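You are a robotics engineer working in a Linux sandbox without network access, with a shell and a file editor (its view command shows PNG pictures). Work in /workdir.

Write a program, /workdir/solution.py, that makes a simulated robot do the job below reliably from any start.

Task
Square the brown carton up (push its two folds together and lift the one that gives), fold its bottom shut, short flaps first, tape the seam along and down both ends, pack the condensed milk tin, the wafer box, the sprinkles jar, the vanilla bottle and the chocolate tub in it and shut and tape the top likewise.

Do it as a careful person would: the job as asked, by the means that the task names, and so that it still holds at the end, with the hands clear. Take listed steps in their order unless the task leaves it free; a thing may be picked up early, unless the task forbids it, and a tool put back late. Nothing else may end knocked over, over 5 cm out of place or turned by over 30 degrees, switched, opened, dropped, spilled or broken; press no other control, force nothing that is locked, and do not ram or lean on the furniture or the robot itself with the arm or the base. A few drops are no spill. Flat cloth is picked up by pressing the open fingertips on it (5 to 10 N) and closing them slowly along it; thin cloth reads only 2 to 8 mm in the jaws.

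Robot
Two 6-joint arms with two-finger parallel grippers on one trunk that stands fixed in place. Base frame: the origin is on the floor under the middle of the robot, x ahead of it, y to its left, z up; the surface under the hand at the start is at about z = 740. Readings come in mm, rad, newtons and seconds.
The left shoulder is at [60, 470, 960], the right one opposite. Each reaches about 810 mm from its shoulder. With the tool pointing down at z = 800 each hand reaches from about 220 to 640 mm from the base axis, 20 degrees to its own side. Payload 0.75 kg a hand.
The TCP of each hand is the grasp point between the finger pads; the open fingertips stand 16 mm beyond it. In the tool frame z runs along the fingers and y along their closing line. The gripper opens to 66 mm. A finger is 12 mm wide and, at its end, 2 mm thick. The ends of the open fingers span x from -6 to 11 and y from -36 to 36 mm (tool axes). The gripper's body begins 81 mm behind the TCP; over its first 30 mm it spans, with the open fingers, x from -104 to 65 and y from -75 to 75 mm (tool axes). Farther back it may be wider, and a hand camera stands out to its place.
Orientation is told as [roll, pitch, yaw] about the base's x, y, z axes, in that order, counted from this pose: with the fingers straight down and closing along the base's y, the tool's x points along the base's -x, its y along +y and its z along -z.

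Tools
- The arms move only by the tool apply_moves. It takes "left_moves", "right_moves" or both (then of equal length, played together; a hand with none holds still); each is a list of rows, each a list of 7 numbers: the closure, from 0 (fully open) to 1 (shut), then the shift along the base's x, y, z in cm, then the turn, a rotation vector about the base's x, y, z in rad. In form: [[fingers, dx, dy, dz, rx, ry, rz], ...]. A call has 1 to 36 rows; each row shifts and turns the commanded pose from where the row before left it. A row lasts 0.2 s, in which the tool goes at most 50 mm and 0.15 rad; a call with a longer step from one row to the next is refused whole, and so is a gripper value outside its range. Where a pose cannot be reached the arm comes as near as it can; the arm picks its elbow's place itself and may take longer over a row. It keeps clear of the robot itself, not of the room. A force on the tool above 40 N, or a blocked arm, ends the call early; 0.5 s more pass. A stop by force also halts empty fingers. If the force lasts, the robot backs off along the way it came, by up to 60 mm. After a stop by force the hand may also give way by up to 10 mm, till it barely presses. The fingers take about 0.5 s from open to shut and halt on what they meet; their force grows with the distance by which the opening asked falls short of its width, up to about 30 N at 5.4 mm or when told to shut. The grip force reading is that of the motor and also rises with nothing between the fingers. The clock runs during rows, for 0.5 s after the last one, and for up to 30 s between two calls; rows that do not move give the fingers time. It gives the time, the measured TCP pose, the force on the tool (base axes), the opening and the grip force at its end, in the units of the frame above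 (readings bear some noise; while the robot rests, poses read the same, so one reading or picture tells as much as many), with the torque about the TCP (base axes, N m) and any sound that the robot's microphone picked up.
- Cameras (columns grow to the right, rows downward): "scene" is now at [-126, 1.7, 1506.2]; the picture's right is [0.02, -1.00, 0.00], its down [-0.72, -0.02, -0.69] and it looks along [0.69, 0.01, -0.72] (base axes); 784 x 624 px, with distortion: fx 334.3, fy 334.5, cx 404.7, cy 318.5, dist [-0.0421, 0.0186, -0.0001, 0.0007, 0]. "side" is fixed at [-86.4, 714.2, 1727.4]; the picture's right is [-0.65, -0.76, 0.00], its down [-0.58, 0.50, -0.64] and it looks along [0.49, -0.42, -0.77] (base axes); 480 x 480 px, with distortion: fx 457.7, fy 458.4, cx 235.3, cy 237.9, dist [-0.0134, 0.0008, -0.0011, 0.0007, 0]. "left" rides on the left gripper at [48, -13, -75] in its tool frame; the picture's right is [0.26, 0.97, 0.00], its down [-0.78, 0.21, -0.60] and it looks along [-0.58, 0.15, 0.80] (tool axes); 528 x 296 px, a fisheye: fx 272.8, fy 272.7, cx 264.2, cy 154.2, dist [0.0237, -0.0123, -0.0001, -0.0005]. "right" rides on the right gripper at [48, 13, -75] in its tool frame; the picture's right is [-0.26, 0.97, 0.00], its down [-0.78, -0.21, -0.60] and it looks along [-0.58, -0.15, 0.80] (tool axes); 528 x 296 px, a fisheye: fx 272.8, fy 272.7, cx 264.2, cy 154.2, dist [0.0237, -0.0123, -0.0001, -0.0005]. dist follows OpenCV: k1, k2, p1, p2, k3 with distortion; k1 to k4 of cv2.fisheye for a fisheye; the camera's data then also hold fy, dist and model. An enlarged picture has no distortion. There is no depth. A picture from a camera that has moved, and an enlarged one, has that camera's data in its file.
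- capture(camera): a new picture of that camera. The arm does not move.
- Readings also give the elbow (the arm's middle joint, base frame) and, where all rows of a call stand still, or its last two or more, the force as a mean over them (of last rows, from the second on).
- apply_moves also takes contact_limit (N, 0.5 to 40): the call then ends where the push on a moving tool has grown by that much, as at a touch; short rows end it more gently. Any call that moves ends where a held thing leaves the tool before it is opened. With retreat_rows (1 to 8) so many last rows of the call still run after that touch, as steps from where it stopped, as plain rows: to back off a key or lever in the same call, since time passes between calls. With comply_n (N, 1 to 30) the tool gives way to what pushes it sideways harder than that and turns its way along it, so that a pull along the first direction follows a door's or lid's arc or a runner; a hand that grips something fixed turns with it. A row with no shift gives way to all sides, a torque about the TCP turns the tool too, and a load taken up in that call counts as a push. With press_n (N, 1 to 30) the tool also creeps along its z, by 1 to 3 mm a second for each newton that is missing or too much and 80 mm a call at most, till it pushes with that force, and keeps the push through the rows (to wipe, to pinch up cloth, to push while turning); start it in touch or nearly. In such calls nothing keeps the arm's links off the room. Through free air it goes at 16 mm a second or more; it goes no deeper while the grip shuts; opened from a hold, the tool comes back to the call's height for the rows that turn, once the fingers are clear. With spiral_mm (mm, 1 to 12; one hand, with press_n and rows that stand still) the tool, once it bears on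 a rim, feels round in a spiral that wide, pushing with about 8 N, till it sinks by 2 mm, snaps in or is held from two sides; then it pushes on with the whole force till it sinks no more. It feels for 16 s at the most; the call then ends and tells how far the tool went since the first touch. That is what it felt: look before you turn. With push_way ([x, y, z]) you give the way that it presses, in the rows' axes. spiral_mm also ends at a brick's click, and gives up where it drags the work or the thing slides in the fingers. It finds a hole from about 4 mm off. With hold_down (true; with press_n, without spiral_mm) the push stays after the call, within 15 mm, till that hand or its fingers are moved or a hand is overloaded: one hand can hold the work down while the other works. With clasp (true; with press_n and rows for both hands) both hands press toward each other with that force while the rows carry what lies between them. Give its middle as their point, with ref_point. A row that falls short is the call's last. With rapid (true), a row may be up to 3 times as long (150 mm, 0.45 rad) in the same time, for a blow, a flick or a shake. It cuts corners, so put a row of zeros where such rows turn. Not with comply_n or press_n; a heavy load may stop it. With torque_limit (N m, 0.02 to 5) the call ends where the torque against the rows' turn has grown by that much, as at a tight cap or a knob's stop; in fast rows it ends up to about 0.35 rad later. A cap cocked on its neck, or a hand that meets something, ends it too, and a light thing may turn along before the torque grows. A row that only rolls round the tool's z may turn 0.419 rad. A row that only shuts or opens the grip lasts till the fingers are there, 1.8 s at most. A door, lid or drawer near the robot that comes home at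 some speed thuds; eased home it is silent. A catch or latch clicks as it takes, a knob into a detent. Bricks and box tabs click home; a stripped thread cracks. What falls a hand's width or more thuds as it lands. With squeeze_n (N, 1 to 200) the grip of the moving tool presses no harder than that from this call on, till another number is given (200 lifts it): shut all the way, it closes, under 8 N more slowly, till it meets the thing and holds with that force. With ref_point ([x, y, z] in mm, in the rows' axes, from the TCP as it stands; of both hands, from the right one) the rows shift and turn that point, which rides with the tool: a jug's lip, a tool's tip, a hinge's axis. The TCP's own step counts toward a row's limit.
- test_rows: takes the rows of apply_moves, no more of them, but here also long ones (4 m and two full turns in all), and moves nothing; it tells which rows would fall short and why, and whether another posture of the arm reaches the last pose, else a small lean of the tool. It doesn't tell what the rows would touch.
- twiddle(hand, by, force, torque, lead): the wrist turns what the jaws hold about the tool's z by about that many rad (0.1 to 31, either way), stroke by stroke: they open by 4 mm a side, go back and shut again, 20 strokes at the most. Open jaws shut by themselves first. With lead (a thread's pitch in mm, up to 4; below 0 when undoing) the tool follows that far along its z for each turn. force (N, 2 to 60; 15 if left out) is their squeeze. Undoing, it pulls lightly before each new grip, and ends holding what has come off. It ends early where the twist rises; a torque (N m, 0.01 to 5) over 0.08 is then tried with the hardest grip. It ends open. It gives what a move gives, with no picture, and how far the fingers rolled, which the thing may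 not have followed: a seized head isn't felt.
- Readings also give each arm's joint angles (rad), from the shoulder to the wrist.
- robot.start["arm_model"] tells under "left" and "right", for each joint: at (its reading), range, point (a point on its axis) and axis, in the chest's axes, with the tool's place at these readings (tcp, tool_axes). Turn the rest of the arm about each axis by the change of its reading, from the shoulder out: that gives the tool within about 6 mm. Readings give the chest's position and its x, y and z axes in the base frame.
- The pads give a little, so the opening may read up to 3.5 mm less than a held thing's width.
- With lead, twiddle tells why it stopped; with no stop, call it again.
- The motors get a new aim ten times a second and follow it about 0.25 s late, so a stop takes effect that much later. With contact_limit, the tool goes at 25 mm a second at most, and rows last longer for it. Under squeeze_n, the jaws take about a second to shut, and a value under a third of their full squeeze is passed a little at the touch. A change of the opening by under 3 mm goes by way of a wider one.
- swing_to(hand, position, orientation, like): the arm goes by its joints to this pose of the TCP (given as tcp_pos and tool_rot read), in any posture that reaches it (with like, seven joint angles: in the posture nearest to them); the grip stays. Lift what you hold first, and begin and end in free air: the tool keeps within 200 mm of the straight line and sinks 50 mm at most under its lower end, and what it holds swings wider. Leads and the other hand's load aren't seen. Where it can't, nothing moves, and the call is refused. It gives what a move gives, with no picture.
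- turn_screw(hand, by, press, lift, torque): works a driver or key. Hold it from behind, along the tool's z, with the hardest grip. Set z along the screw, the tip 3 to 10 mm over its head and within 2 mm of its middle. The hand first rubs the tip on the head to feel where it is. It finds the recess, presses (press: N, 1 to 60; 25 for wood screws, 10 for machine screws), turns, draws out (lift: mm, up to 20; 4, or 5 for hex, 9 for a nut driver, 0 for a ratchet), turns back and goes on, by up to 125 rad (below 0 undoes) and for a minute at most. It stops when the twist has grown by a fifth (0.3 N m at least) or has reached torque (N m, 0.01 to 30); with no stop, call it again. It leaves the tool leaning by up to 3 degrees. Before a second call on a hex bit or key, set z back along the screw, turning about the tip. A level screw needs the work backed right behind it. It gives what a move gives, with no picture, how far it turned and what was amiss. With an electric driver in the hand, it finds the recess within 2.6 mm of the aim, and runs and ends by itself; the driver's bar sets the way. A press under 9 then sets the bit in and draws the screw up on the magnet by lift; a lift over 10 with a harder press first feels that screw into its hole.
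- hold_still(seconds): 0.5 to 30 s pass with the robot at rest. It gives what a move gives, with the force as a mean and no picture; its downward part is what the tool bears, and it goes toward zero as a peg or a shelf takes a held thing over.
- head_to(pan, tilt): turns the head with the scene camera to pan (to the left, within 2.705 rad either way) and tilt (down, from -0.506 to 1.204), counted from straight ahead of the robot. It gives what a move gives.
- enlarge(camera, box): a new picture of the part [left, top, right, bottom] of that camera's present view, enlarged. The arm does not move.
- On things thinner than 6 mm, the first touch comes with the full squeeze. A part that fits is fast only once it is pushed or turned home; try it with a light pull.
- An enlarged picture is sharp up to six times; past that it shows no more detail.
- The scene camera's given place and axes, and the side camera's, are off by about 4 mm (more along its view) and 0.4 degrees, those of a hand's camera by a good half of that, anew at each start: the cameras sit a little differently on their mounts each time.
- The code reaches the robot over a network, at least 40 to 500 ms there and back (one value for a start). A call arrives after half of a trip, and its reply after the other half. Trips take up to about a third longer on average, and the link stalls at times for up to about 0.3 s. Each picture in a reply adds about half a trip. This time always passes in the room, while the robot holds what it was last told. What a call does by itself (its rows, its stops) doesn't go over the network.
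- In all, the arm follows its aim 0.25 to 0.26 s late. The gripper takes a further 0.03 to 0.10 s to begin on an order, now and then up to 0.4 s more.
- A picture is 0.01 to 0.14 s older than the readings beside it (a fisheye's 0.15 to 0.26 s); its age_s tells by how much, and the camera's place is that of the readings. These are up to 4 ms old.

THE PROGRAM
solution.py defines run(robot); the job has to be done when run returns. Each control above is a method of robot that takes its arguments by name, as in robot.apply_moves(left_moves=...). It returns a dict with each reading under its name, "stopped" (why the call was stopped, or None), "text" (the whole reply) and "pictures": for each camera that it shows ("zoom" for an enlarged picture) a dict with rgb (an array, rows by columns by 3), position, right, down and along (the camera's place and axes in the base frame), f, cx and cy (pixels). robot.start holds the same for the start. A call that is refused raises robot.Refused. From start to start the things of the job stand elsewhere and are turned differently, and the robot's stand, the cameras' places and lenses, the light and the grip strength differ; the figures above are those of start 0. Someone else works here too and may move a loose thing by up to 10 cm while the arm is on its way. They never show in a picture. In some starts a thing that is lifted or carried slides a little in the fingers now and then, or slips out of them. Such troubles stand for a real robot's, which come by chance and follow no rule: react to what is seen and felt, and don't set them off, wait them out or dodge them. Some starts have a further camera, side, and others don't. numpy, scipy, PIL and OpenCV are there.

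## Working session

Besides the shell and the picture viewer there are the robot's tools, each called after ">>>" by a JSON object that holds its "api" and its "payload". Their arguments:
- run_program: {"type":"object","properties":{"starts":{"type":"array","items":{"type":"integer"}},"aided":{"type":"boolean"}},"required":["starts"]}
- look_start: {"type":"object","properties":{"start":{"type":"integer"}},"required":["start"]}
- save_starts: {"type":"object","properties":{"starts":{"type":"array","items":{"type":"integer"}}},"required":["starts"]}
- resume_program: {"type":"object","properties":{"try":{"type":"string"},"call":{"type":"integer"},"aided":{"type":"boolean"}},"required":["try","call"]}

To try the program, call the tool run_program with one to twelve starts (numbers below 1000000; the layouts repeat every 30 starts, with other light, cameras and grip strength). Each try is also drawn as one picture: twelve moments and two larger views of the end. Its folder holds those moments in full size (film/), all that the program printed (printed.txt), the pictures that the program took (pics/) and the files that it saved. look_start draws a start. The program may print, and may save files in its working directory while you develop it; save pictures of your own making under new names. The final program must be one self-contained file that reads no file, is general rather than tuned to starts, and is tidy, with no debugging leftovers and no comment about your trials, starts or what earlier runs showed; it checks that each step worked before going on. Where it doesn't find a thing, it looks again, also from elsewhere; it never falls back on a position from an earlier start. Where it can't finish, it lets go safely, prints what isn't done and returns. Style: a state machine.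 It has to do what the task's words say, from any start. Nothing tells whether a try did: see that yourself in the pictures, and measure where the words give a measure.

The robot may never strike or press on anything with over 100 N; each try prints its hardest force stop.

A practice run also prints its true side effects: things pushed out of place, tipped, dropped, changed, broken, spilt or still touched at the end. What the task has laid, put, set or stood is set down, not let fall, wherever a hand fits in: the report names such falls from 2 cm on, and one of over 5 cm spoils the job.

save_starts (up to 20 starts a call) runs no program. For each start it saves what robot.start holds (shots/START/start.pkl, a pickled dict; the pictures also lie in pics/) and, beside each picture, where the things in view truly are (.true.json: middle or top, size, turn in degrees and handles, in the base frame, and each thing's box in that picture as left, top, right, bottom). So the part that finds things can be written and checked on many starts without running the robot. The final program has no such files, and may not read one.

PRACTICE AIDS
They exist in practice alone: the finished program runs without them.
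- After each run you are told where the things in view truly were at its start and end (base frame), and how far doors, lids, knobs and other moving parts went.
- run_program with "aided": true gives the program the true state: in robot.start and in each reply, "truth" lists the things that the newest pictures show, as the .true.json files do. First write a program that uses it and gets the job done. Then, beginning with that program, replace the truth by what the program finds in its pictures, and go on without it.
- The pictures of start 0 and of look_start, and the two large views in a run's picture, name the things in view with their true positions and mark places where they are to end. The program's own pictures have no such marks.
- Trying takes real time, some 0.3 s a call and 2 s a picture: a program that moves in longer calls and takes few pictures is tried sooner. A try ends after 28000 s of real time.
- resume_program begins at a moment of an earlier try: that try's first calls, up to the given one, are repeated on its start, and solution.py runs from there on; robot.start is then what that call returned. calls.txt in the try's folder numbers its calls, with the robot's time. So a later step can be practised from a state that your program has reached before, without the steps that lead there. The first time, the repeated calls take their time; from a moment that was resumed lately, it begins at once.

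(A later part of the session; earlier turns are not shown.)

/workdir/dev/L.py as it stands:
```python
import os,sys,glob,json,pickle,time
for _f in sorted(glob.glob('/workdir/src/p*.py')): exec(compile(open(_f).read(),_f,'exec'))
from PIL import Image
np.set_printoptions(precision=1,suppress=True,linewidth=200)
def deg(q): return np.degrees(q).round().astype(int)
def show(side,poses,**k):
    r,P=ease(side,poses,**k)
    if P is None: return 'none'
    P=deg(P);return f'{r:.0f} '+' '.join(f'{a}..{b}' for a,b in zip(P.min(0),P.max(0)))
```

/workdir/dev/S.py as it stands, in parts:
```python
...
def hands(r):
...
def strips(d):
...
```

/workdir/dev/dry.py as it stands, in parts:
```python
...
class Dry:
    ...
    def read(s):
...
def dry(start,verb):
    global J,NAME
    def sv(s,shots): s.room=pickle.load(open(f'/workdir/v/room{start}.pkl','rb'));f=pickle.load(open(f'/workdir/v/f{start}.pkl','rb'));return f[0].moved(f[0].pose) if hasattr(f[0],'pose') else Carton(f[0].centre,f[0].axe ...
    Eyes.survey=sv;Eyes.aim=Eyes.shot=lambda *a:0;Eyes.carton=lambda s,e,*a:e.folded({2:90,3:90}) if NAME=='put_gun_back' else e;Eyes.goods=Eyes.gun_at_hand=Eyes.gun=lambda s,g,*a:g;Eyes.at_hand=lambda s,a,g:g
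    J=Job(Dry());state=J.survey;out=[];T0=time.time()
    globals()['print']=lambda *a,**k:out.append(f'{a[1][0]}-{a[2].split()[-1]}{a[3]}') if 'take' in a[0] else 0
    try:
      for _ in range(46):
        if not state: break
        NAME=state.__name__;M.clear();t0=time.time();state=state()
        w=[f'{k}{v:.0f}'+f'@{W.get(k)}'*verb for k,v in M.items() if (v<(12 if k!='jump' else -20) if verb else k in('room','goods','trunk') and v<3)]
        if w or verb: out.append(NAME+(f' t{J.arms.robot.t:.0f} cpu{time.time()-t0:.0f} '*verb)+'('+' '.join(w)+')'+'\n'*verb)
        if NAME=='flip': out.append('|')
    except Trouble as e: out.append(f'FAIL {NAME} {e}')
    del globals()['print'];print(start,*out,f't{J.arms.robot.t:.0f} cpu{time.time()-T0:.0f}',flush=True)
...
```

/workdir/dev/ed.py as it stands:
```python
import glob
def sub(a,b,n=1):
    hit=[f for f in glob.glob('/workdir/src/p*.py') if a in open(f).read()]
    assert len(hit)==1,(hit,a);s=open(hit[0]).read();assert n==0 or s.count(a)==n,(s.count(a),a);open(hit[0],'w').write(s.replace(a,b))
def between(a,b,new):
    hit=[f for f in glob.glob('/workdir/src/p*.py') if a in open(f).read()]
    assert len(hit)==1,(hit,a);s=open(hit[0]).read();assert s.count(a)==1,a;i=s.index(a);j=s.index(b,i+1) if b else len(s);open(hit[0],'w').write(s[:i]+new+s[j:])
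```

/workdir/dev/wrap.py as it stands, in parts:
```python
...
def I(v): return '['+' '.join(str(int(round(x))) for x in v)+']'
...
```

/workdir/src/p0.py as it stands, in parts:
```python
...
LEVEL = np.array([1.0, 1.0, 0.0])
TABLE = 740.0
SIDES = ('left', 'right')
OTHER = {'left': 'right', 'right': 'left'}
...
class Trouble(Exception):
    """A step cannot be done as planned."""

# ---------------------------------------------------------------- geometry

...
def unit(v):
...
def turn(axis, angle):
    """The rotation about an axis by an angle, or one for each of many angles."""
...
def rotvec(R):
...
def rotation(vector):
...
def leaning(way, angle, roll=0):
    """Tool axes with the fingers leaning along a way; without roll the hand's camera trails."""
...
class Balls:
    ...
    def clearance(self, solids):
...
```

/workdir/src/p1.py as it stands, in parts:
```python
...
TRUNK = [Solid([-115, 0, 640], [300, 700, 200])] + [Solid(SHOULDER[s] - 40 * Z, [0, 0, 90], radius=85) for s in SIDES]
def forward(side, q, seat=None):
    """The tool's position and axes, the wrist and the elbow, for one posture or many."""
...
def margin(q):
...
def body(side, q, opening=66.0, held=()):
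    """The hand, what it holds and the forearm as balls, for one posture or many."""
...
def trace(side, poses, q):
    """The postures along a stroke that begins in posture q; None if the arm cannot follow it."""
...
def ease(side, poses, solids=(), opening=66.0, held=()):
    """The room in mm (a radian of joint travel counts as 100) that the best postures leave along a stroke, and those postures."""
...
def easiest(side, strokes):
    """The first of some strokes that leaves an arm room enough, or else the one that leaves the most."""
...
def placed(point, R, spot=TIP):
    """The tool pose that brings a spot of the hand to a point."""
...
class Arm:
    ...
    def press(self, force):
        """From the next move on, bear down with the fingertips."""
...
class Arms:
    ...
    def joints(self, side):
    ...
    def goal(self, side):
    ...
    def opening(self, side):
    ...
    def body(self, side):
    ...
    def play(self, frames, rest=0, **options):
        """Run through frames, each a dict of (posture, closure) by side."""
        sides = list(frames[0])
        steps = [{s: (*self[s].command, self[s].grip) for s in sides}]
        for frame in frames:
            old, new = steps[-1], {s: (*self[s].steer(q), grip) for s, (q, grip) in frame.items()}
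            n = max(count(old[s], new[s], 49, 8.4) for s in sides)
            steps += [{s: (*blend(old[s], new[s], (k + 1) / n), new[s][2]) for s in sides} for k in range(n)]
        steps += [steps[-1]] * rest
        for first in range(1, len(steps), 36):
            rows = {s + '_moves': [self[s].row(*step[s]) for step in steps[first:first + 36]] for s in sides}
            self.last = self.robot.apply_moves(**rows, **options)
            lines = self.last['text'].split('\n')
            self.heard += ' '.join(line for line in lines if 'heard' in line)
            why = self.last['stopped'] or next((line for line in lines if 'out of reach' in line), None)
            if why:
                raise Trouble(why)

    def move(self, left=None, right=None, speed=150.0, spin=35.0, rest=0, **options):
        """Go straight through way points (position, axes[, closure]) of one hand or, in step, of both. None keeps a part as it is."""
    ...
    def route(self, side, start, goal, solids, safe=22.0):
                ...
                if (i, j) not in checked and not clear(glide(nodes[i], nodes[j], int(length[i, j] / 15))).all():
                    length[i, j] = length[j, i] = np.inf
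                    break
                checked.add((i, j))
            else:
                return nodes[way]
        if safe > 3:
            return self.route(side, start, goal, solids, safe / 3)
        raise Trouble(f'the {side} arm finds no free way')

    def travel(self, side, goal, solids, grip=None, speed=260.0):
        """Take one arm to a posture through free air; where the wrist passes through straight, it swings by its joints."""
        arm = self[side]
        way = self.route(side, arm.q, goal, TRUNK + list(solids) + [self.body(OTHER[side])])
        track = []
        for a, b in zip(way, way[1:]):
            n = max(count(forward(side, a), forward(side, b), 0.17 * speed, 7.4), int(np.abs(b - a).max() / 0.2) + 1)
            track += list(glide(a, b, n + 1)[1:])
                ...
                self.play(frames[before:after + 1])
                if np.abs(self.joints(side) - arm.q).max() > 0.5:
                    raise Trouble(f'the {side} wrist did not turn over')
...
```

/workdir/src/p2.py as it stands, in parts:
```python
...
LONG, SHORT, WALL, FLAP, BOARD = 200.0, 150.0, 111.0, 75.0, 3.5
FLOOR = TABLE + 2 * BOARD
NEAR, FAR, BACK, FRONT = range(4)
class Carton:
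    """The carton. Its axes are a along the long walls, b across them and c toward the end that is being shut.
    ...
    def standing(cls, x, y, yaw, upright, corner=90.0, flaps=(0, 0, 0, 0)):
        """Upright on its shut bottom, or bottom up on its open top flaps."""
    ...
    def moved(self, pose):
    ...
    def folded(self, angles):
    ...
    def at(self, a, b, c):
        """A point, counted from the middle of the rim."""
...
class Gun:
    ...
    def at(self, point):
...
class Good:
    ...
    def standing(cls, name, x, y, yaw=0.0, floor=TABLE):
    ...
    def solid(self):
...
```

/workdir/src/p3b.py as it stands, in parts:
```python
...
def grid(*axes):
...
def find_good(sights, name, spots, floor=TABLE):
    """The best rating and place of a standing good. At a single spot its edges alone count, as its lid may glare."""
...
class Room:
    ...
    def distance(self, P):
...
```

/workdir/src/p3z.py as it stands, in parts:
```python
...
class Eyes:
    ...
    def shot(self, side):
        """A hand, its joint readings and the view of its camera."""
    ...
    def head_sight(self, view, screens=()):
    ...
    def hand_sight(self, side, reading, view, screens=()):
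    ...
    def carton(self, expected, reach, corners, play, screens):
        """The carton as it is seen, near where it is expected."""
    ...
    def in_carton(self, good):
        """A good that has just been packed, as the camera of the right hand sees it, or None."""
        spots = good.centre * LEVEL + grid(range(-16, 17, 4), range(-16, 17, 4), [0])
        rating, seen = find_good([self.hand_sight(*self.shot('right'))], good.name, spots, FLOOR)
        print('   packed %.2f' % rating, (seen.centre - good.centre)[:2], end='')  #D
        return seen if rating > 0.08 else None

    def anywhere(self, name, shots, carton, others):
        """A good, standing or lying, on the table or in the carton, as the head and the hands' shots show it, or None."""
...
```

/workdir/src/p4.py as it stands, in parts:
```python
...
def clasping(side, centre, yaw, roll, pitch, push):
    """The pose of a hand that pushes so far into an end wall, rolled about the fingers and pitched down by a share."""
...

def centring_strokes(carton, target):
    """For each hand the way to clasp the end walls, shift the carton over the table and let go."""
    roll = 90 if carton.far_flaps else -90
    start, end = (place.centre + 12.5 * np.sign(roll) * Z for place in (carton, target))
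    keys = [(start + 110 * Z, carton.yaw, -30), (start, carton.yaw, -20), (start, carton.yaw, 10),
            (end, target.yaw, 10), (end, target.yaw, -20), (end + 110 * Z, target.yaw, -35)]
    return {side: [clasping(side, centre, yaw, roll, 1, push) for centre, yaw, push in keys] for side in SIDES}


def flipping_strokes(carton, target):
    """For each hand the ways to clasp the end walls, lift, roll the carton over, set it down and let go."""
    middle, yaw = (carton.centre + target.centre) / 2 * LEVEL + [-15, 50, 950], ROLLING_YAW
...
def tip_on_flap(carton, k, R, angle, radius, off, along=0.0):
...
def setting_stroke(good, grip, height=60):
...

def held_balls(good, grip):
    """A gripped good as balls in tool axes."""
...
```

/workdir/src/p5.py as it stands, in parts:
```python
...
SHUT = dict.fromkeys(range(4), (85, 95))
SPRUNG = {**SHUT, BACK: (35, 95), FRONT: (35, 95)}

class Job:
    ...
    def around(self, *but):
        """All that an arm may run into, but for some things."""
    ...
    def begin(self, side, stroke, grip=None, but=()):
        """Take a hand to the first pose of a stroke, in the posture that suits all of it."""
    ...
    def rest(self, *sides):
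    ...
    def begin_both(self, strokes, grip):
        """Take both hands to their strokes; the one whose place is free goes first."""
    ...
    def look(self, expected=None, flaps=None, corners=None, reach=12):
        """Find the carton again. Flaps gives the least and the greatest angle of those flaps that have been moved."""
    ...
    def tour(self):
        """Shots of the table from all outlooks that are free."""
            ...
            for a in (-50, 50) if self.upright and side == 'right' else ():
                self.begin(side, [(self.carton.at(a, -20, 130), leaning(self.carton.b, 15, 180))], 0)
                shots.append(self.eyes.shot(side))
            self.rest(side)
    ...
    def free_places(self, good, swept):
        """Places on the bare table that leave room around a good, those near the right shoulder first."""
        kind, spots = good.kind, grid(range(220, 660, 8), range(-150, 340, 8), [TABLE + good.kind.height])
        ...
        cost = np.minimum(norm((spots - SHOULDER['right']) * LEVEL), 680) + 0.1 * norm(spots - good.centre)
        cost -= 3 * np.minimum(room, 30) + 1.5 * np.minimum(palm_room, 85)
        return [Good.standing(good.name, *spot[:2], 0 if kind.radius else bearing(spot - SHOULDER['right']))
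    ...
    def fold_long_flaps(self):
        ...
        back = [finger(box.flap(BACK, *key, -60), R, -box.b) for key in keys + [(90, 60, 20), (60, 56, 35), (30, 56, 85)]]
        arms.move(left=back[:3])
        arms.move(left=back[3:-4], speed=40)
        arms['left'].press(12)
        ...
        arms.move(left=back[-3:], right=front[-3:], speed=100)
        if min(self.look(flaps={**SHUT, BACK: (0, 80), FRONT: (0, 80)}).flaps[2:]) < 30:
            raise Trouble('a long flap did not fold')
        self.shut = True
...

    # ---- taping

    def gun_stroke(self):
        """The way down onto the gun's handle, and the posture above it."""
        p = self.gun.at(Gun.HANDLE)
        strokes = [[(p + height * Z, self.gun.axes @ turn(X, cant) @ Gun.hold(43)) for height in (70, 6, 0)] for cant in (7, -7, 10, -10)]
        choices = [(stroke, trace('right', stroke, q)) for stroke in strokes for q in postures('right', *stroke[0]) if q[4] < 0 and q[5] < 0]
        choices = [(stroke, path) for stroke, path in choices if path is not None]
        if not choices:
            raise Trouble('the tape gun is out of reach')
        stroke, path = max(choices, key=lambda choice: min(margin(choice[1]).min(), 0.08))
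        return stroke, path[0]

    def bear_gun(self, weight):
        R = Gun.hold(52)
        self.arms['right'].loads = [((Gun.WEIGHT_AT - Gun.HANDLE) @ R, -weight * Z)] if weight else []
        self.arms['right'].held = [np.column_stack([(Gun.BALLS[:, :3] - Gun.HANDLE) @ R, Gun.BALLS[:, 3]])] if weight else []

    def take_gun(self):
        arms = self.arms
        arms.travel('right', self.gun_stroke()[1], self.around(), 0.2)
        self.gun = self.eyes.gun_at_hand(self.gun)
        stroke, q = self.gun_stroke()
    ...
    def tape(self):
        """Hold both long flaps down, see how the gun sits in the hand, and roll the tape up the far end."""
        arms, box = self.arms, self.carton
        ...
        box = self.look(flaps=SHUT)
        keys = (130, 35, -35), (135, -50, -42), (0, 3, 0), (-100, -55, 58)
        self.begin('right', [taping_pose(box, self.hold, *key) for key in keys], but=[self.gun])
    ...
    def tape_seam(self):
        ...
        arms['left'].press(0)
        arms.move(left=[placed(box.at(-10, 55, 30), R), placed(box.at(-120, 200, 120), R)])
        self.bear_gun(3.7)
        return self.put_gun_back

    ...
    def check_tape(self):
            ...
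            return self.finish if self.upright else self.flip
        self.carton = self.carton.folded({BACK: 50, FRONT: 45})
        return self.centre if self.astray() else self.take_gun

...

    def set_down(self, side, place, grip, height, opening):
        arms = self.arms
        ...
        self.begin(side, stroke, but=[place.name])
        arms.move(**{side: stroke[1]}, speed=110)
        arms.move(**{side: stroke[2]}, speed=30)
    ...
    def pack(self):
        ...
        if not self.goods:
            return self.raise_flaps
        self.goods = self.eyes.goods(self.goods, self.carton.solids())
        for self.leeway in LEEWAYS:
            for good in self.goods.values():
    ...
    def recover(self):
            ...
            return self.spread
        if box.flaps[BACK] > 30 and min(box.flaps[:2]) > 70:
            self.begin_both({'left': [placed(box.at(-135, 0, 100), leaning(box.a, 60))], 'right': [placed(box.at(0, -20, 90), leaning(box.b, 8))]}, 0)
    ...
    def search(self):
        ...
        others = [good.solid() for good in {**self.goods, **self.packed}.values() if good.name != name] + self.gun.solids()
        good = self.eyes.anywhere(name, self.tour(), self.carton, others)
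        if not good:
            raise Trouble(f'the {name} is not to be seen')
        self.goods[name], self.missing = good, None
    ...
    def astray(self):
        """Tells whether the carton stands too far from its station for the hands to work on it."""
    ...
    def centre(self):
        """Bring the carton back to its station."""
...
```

```bash
cd /workdir && python3 - <<'E'
exec(open('dev/ed.py').read())
# branch tracking
sub("""            if why:
                raise Trouble(why)
""","""            if why:
                print('   why', why[60:330])  #D
                raise Trouble(why)
        for s in sides:
            if np.abs(self.joints(s) - self[s].q).max() > 1:
                self[s].q = self.joints(s)
""")
sub("if np.abs(self.joints(side) - arm.q).max() > 0.5:","if np.abs(self.joints(side) - frames[after][side][0]).max() > 0.5:")
# carry
sub("""def held_balls(""",'''def carrying_strokes(start, end):
    """Level ways from above one pose to above another, turning either way round; the lowest first."""
    spin = rotvec(end[1] @ start[1].T)
    for rise, way in itertools.product(range(0, 201, 20), (spin, spin - 2 * np.pi * unit(spin + 1e-9))):
        height = max(start[0][2], end[0][2]) + rise
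        yield [((start[0] + t * (end[0] - start[0])) * LEVEL + height * Z, rotation(t * way) @ start[1]) for t in np.linspace(0, 1, 5)]


def held_balls(''')
between("    def set_down(","        arms.move(**{side: stroke[1]}, speed=110)",'''    def carry(self, side, name, stroke):
        """Take a held good to the start of a stroke: straight up, across as low as there is room, and down."""
        arms, start, best = self.arms, self.arms.goal(side), (-12, None)
        solids = TRUNK + self.around(name) + [arms.body(OTHER[side])]
        for across in carrying_strokes(start, stroke[0]):
            path = trace(side, [start, *across, *stroke], arms[side].q)
            if path is not None and margin(path).min() > 0.04 and np.abs(path[:, 4]).min() > 0.15:
                path = trace(side, [start, *across, stroke[0]], arms[side].q)
                level = forward(side, path)[0][:, 2] > across[0][0][2] - 1
                room = body(side, path, arms.opening(side), arms[side].held).clearance(solids)
                room = (room - 10 * (level & np.roll(level, 1) & np.roll(level, -1)))[1:-1].min()
                if room > best[0]:
                    best = room, across
                if room > 2:
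                    break
        if best[0] <= 2:
            with contextlib.suppress(Blocked if best[1] else ()):
                return self.begin(side, stroke, but=[name])
        arms.move(**{side: best[1][0]}, speed=90)
        arms.move(**{side: best[1][1:] + stroke[:1]})

    def set_down(self, side, place, grip, height, opening):
        arms = self.arms
        stroke = setting_stroke(place, grip, height)
        self.carry(side, place.name, stroke)
''')
sub("raise Trouble(f'the {side} arm finds no free way')","raise Blocked(f'the {side} arm finds no free way')")
sub("""# ---------------------------------------------------------------- geometry""",'''class Blocked(Trouble):
    """An arm finds no free way, and has not moved."""


# ---------------------------------------------------------------- geometry''')
sub("cost -= 3 * np.minimum(room, 30) + 1.5 * np.minimum(palm_room, 85)","cost -= 3 * np.minimum(room, 30) + 1.5 * np.minimum(palm_room, 85) + 0.6 * np.minimum(spots[:, 0], 400)")
sub("those near the right shoulder first.","first those near the right shoulder and far from the table's edge.")
# long flaps
sub("        arms.move(left=back[:3])\n","        self.begin('left', back, 0)\n        arms.move(left=back[1:3])\n")
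sub(".flaps[2:]) < 30:\n            raise Trouble('a long",".flaps[2:]) < 18:\n            raise Trouble('a long")
between("        if box.flaps[BACK] > 30 and","        return self.raise_flaps\n\n    def search","""        if box.flaps[BACK] > 18 and min(box.flaps[:2]) > 70:
            self.begin('right', [placed(box.at(0, -20, 90), leaning(box.b, 8))], 0)
            return self.fold_long_flaps
""")
sub("""    # ---- taping
""",'''    # ---- taping

    def hold_long_flaps(self):
        """Hold both long flaps down with the left hand. Those of the top gape too wide for it, so the right hand helps."""
        arms, box = self.arms, self.carton
        left = [placed(box.at(-60, b * self.upright, c), leaning(box.a, 45)) for b, c in ((14, 90), (14, 35), (0, 5))]
        keys = [(15, 105, 50), (15, 55, 25)] + [(angle, 55, 5) for angle in (30, 45, 60, 75, 90, 98)] + [(90, 55, 30), (70, 55, 90)]
        right = [tip_on_flap(box, FRONT, leaning(turn(Z, 20) @ box.b, 33), *key, 30) for key in keys]
        if self.upright:
            self.begin_both({'left': left, 'right': right}, 0)
            arms.move(right=right[1:-2], speed=60)
        else:
            self.begin('left', left, 0)
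        arms['left'].press(22)
        arms.move(left=left[1:], speed=40)
        if self.upright:
            arms.move(right=right[-2:])
        if min(self.look(flaps=SPRUNG).flaps[2:]) < 55:
            raise Trouble('the long flaps are not held down')
        self.look(flaps=SHUT)
        return self.take_gun
''')
between('        """Hold both long flaps down, see how',"        keys = (130, 35",'''        """See how the gun sits in the hand, and roll the tape up the far end."""
        box = self.carton
''')
sub("""        self.carton = self.carton.folded({BACK: 50, FRONT: 45})
        return self.centre if self.astray() else self.take_gun""","""        self.carton = self.carton.folded({BACK: 40, FRONT: 35})
        return self.centre if self.astray() else self.hold_long_flaps""")
sub("SPRUNG = {**SHUT, BACK: (35, 95), FRONT: (35, 95)}","SPRUNG = {**SHUT, BACK: (25, 95), FRONT: (25, 95)}")
sub("""        arms.move(left=[placed(box.at(-10, 55, 30), R), placed(box.at(-120, 200, 120), R)])
        self.bear_gun(3.7)
""","""        arms.move(left=placed(box.at(-10, 55, 35), R))
        self.bear_gun(3.7)
        self.rest('left')
""")
# in carton
between("        spots = good.centre * LEVEL + grid(range(-16","        print('   packed","""        rating, seen = find_good([self.hand_sight(*self.shot('right'))], good.name, good.centre[None] * LEVEL, FLOOR)
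""")
sub("return seen if rating > 0.08 else None","return seen if rating > 0.17 else None")
# search
between("    def anywhere",None,'''    def anywhere(self, lost, shots, carton, others):
        """The rating and the place of a lost good, standing or lying, on the table or in the carton, by the head and by shots of the hands."""
        screens = carton.solids() + others
        sights = [self.head_sight(view, screens) for view in self.strips()] + [self.hand_sight(*shot, screens) for shot in shots]
        spots = grid(range(180, 760, 6), range(-420, 500, 6), [0])
        spots = spots[np.min([solid.distance(spots + (TABLE + 30) * Z) for solid in screens], 0) > 12]
        inside = (np.abs((spots - carton.centre) @ carton.axes)[:, :2] < [LONG / 2, SHORT / 2]).all(1) & (carton.c[2] > 0.5)
        places = (spots[~inside & (self.room.distance(spots + (TABLE + 20) * Z) > 0)], TABLE), (spots[inside], FLOOR)
        found = [find(sights, lost, *place) for find in (find_good, find_fallen) for place in places if len(place[0]) > 1]
        print('   anywhere', *['%.2f %s' % (r, g.centre) for r, g in found])  #D
        return max(found, key=lambda choice: choice[0])
''')
sub("""        good = self.eyes.anywhere(name, self.tour(), self.carton, others)
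        if not good:
""","""        rating, good = self.eyes.anywhere(name, [], self.carton, others)
        if rating < 0.3:
            rating, good = self.eyes.anywhere(name, self.tour(), self.carton, others)
        if rating < 0.15:
""")
sub("""                self.begin(side, [(self.carton.at(a, -20, 130), leaning(self.carton.b, 15, 180))], 0)
""","""                self.begin(side, easiest(side, [[(self.carton.at(a, 0, 90), leaning(-np.sign(a) * self.carton.a, 12, 180))],
                                                [(self.carton.at(a, 0, 90), leaning(self.carton.b, 12, 180))]]), 0)
""")
between("def centring_strokes","def flipping_strokes",'''def centring_strokes(carton, target):
    """For each hand the way to clasp the end walls, shift the carton over the table and let go."""
    roll = 90 if carton.far_flaps else -90
    start, end = (place.centre + 12.5 * np.sign(roll) * Z for place in (carton, target))
    keys = [(start + 110 * Z, carton.yaw, -30), (start, carton.yaw, -20), (start, carton.yaw, 10),
            (end, target.yaw, 10), (end, target.yaw, -20), (end + 110 * Z, target.yaw, -35)]
    return {side: easiest(side, [[clasping(side, centre, yaw, roll, pitch, push) for centre, yaw, push in keys] for pitch in (1, 1.2, 1.4, 1.6)])
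            for side in SIDES}


''')
E
cat > /tmp/t.py <<'E'
exec(open('/workdir/dev/S.py').read())
for up in (1,0):
  for y in (-170,-125):
    t=Carton.standing(405,y,-46,up)
    print([I([ease(s,st)[0].clip(-99) if ease(s,st)[1] is not None else -99 for s,st in centring_strokes(t.moved(t.pose+d),t).items()]) for d in ([-25,-18,10],[25,0,0],[0,25,-10],[0,-30,0],[-40,-45,9],[-25,25,0],[25,-25,0])])
    if up: print([[round(max(-99,ease('right',[(t.at(a,0,90),leaning(w,12,r))])[0])) for w in (t.a,-t.a,t.b,-t.b) for r in (0,180)] for a in (-50,50)])
E
python3 /tmp/t.py; sed -i "s/if NAME=='put_gun_back' else e/if NAME in('put_gun_back','hold_long_flaps') else e/; s/k in('room','goods','trunk') and v<3)/k in('room','goods','trunk','hands') and v<2 and 'gun' not in NAME or k=='sing' and v<12 or k=='lim' and v<2.5)/" dev/dry.py; dev/par dev/dry.py
```

```text
['[-11 43]', '[5 34]', '[3 43]', '[5 43]', '[-23 43]', '[-10 43]', '[5 35]']
[[82, 82, 84, 84, 91, -99, -99, 59], [84, 84, 79, 79, 92, 11, 6, 58]]
['[-11 41]', '[5 32]', '[3 41]', '[5 41]', '[-23 41]', '[-10 41]', '[5 34]']
[[70, 70, 73, 73, 86, 5, 2, 49], [73, 73, 71, 71, 87, 1, -99, 49]]
['[17 28]', '[10 23]', '[4 28]', '[18 28]', '[14 28]', '[13 28]', '[18 27]']
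['[17 20]', '[18 15]', '[5 20]', '[18 20]', '[14 20]', '[13 20]', '[18 19]']
1 l-jar0 l-tin0 | l-tin0 r-tin15 l-box15 r-box10 l-jar0 r-jar10 l-bottle0 r-bottle10 l-tub10 pack(lim1) l-tub5 r-tub5 tape_seam(sing11) t760 cpu12
2 l-bottle22 l-tin0 | r-tin5 l-jar0 r-jar10 l-bottle15 r-bottle10 l-tub22 r-tub0 l-box22 pack(room-5) r-box0 tape(room-9) tape_seam(sing11) t746 cpu18
4 l-jar0 l-box5 | r-jar10 l-tin40 r-tin15 l-box0 r-box10 l-bottle0 r-bottle10 l-tub40 pack(sing10) r-tub0 tape_seam(sing11) t737 cpu10
8 | r-tin10 l-box5 r-box0 l-jar0 r-jar10 l-bottle0 r-bottle10 l-tub10 r-tub0 tape_seam(sing11) t717 cpu8
9 l-tin0 l-bottle0 | r-tin5 l-box15 r-box0 l-jar0 r-jar10 l-bottle0 r-bottle10 l-tub0 r-tub0 tape_seam(sing11) t745 cpu9
13 l-bottle0 | l-tin0 r-tin10 l-box40 r-box10 FAIL pack no hand can get at the goods t426 cpu32
15 l-bottle0 l-tin5 | r-bottle10 l-tin5 r-tin10 l-box0 r-box10 l-jar0 r-jar10 l-tub22 r-tub0 tape_seam(sing11) t730 cpu8
18 l-bottle0 l-box40 | r-bottle10 l-tin0 r-tin10 l-box30 r-box10 l-jar5 r-jar10 l-tub0 r-tub0 tape_seam(sing11) t738 cpu9
19 r-tin5 l-bottle5 tape(lim1) | r-tin5 l-box10 r-box0 l-jar22 r-jar10 l-bottle0 r-bottle10 l-tub0 r-tub0 tape_seam(sing11) t736 cpu9
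21 l-box0 flip(room-5) | l-tin0 r-tin5 l-box0 r-box0 l-jar0 r-jar10 l-bottle0 r-bottle10 l-tub50 r-tub0 tape(room-4) tape_seam(sing11) t748 cpu10
23 r-jar0 r-box30 l-tin0 l-bottle0 | r-bottle10 l-tin0 r-tin5 r-jar15 l-tub22 r-tub0 r-box30 FAIL pack the right arm finds no free way t565 cpu19
29 r-bottle22 l-jar0 | r-bottle10 l-tin0 r-tin5 l-box30 r-box10 l-jar0 r-jar10 l-tub0 r-tub0 tape(room-10) tape_seam(sing11) t747 cpu9
```

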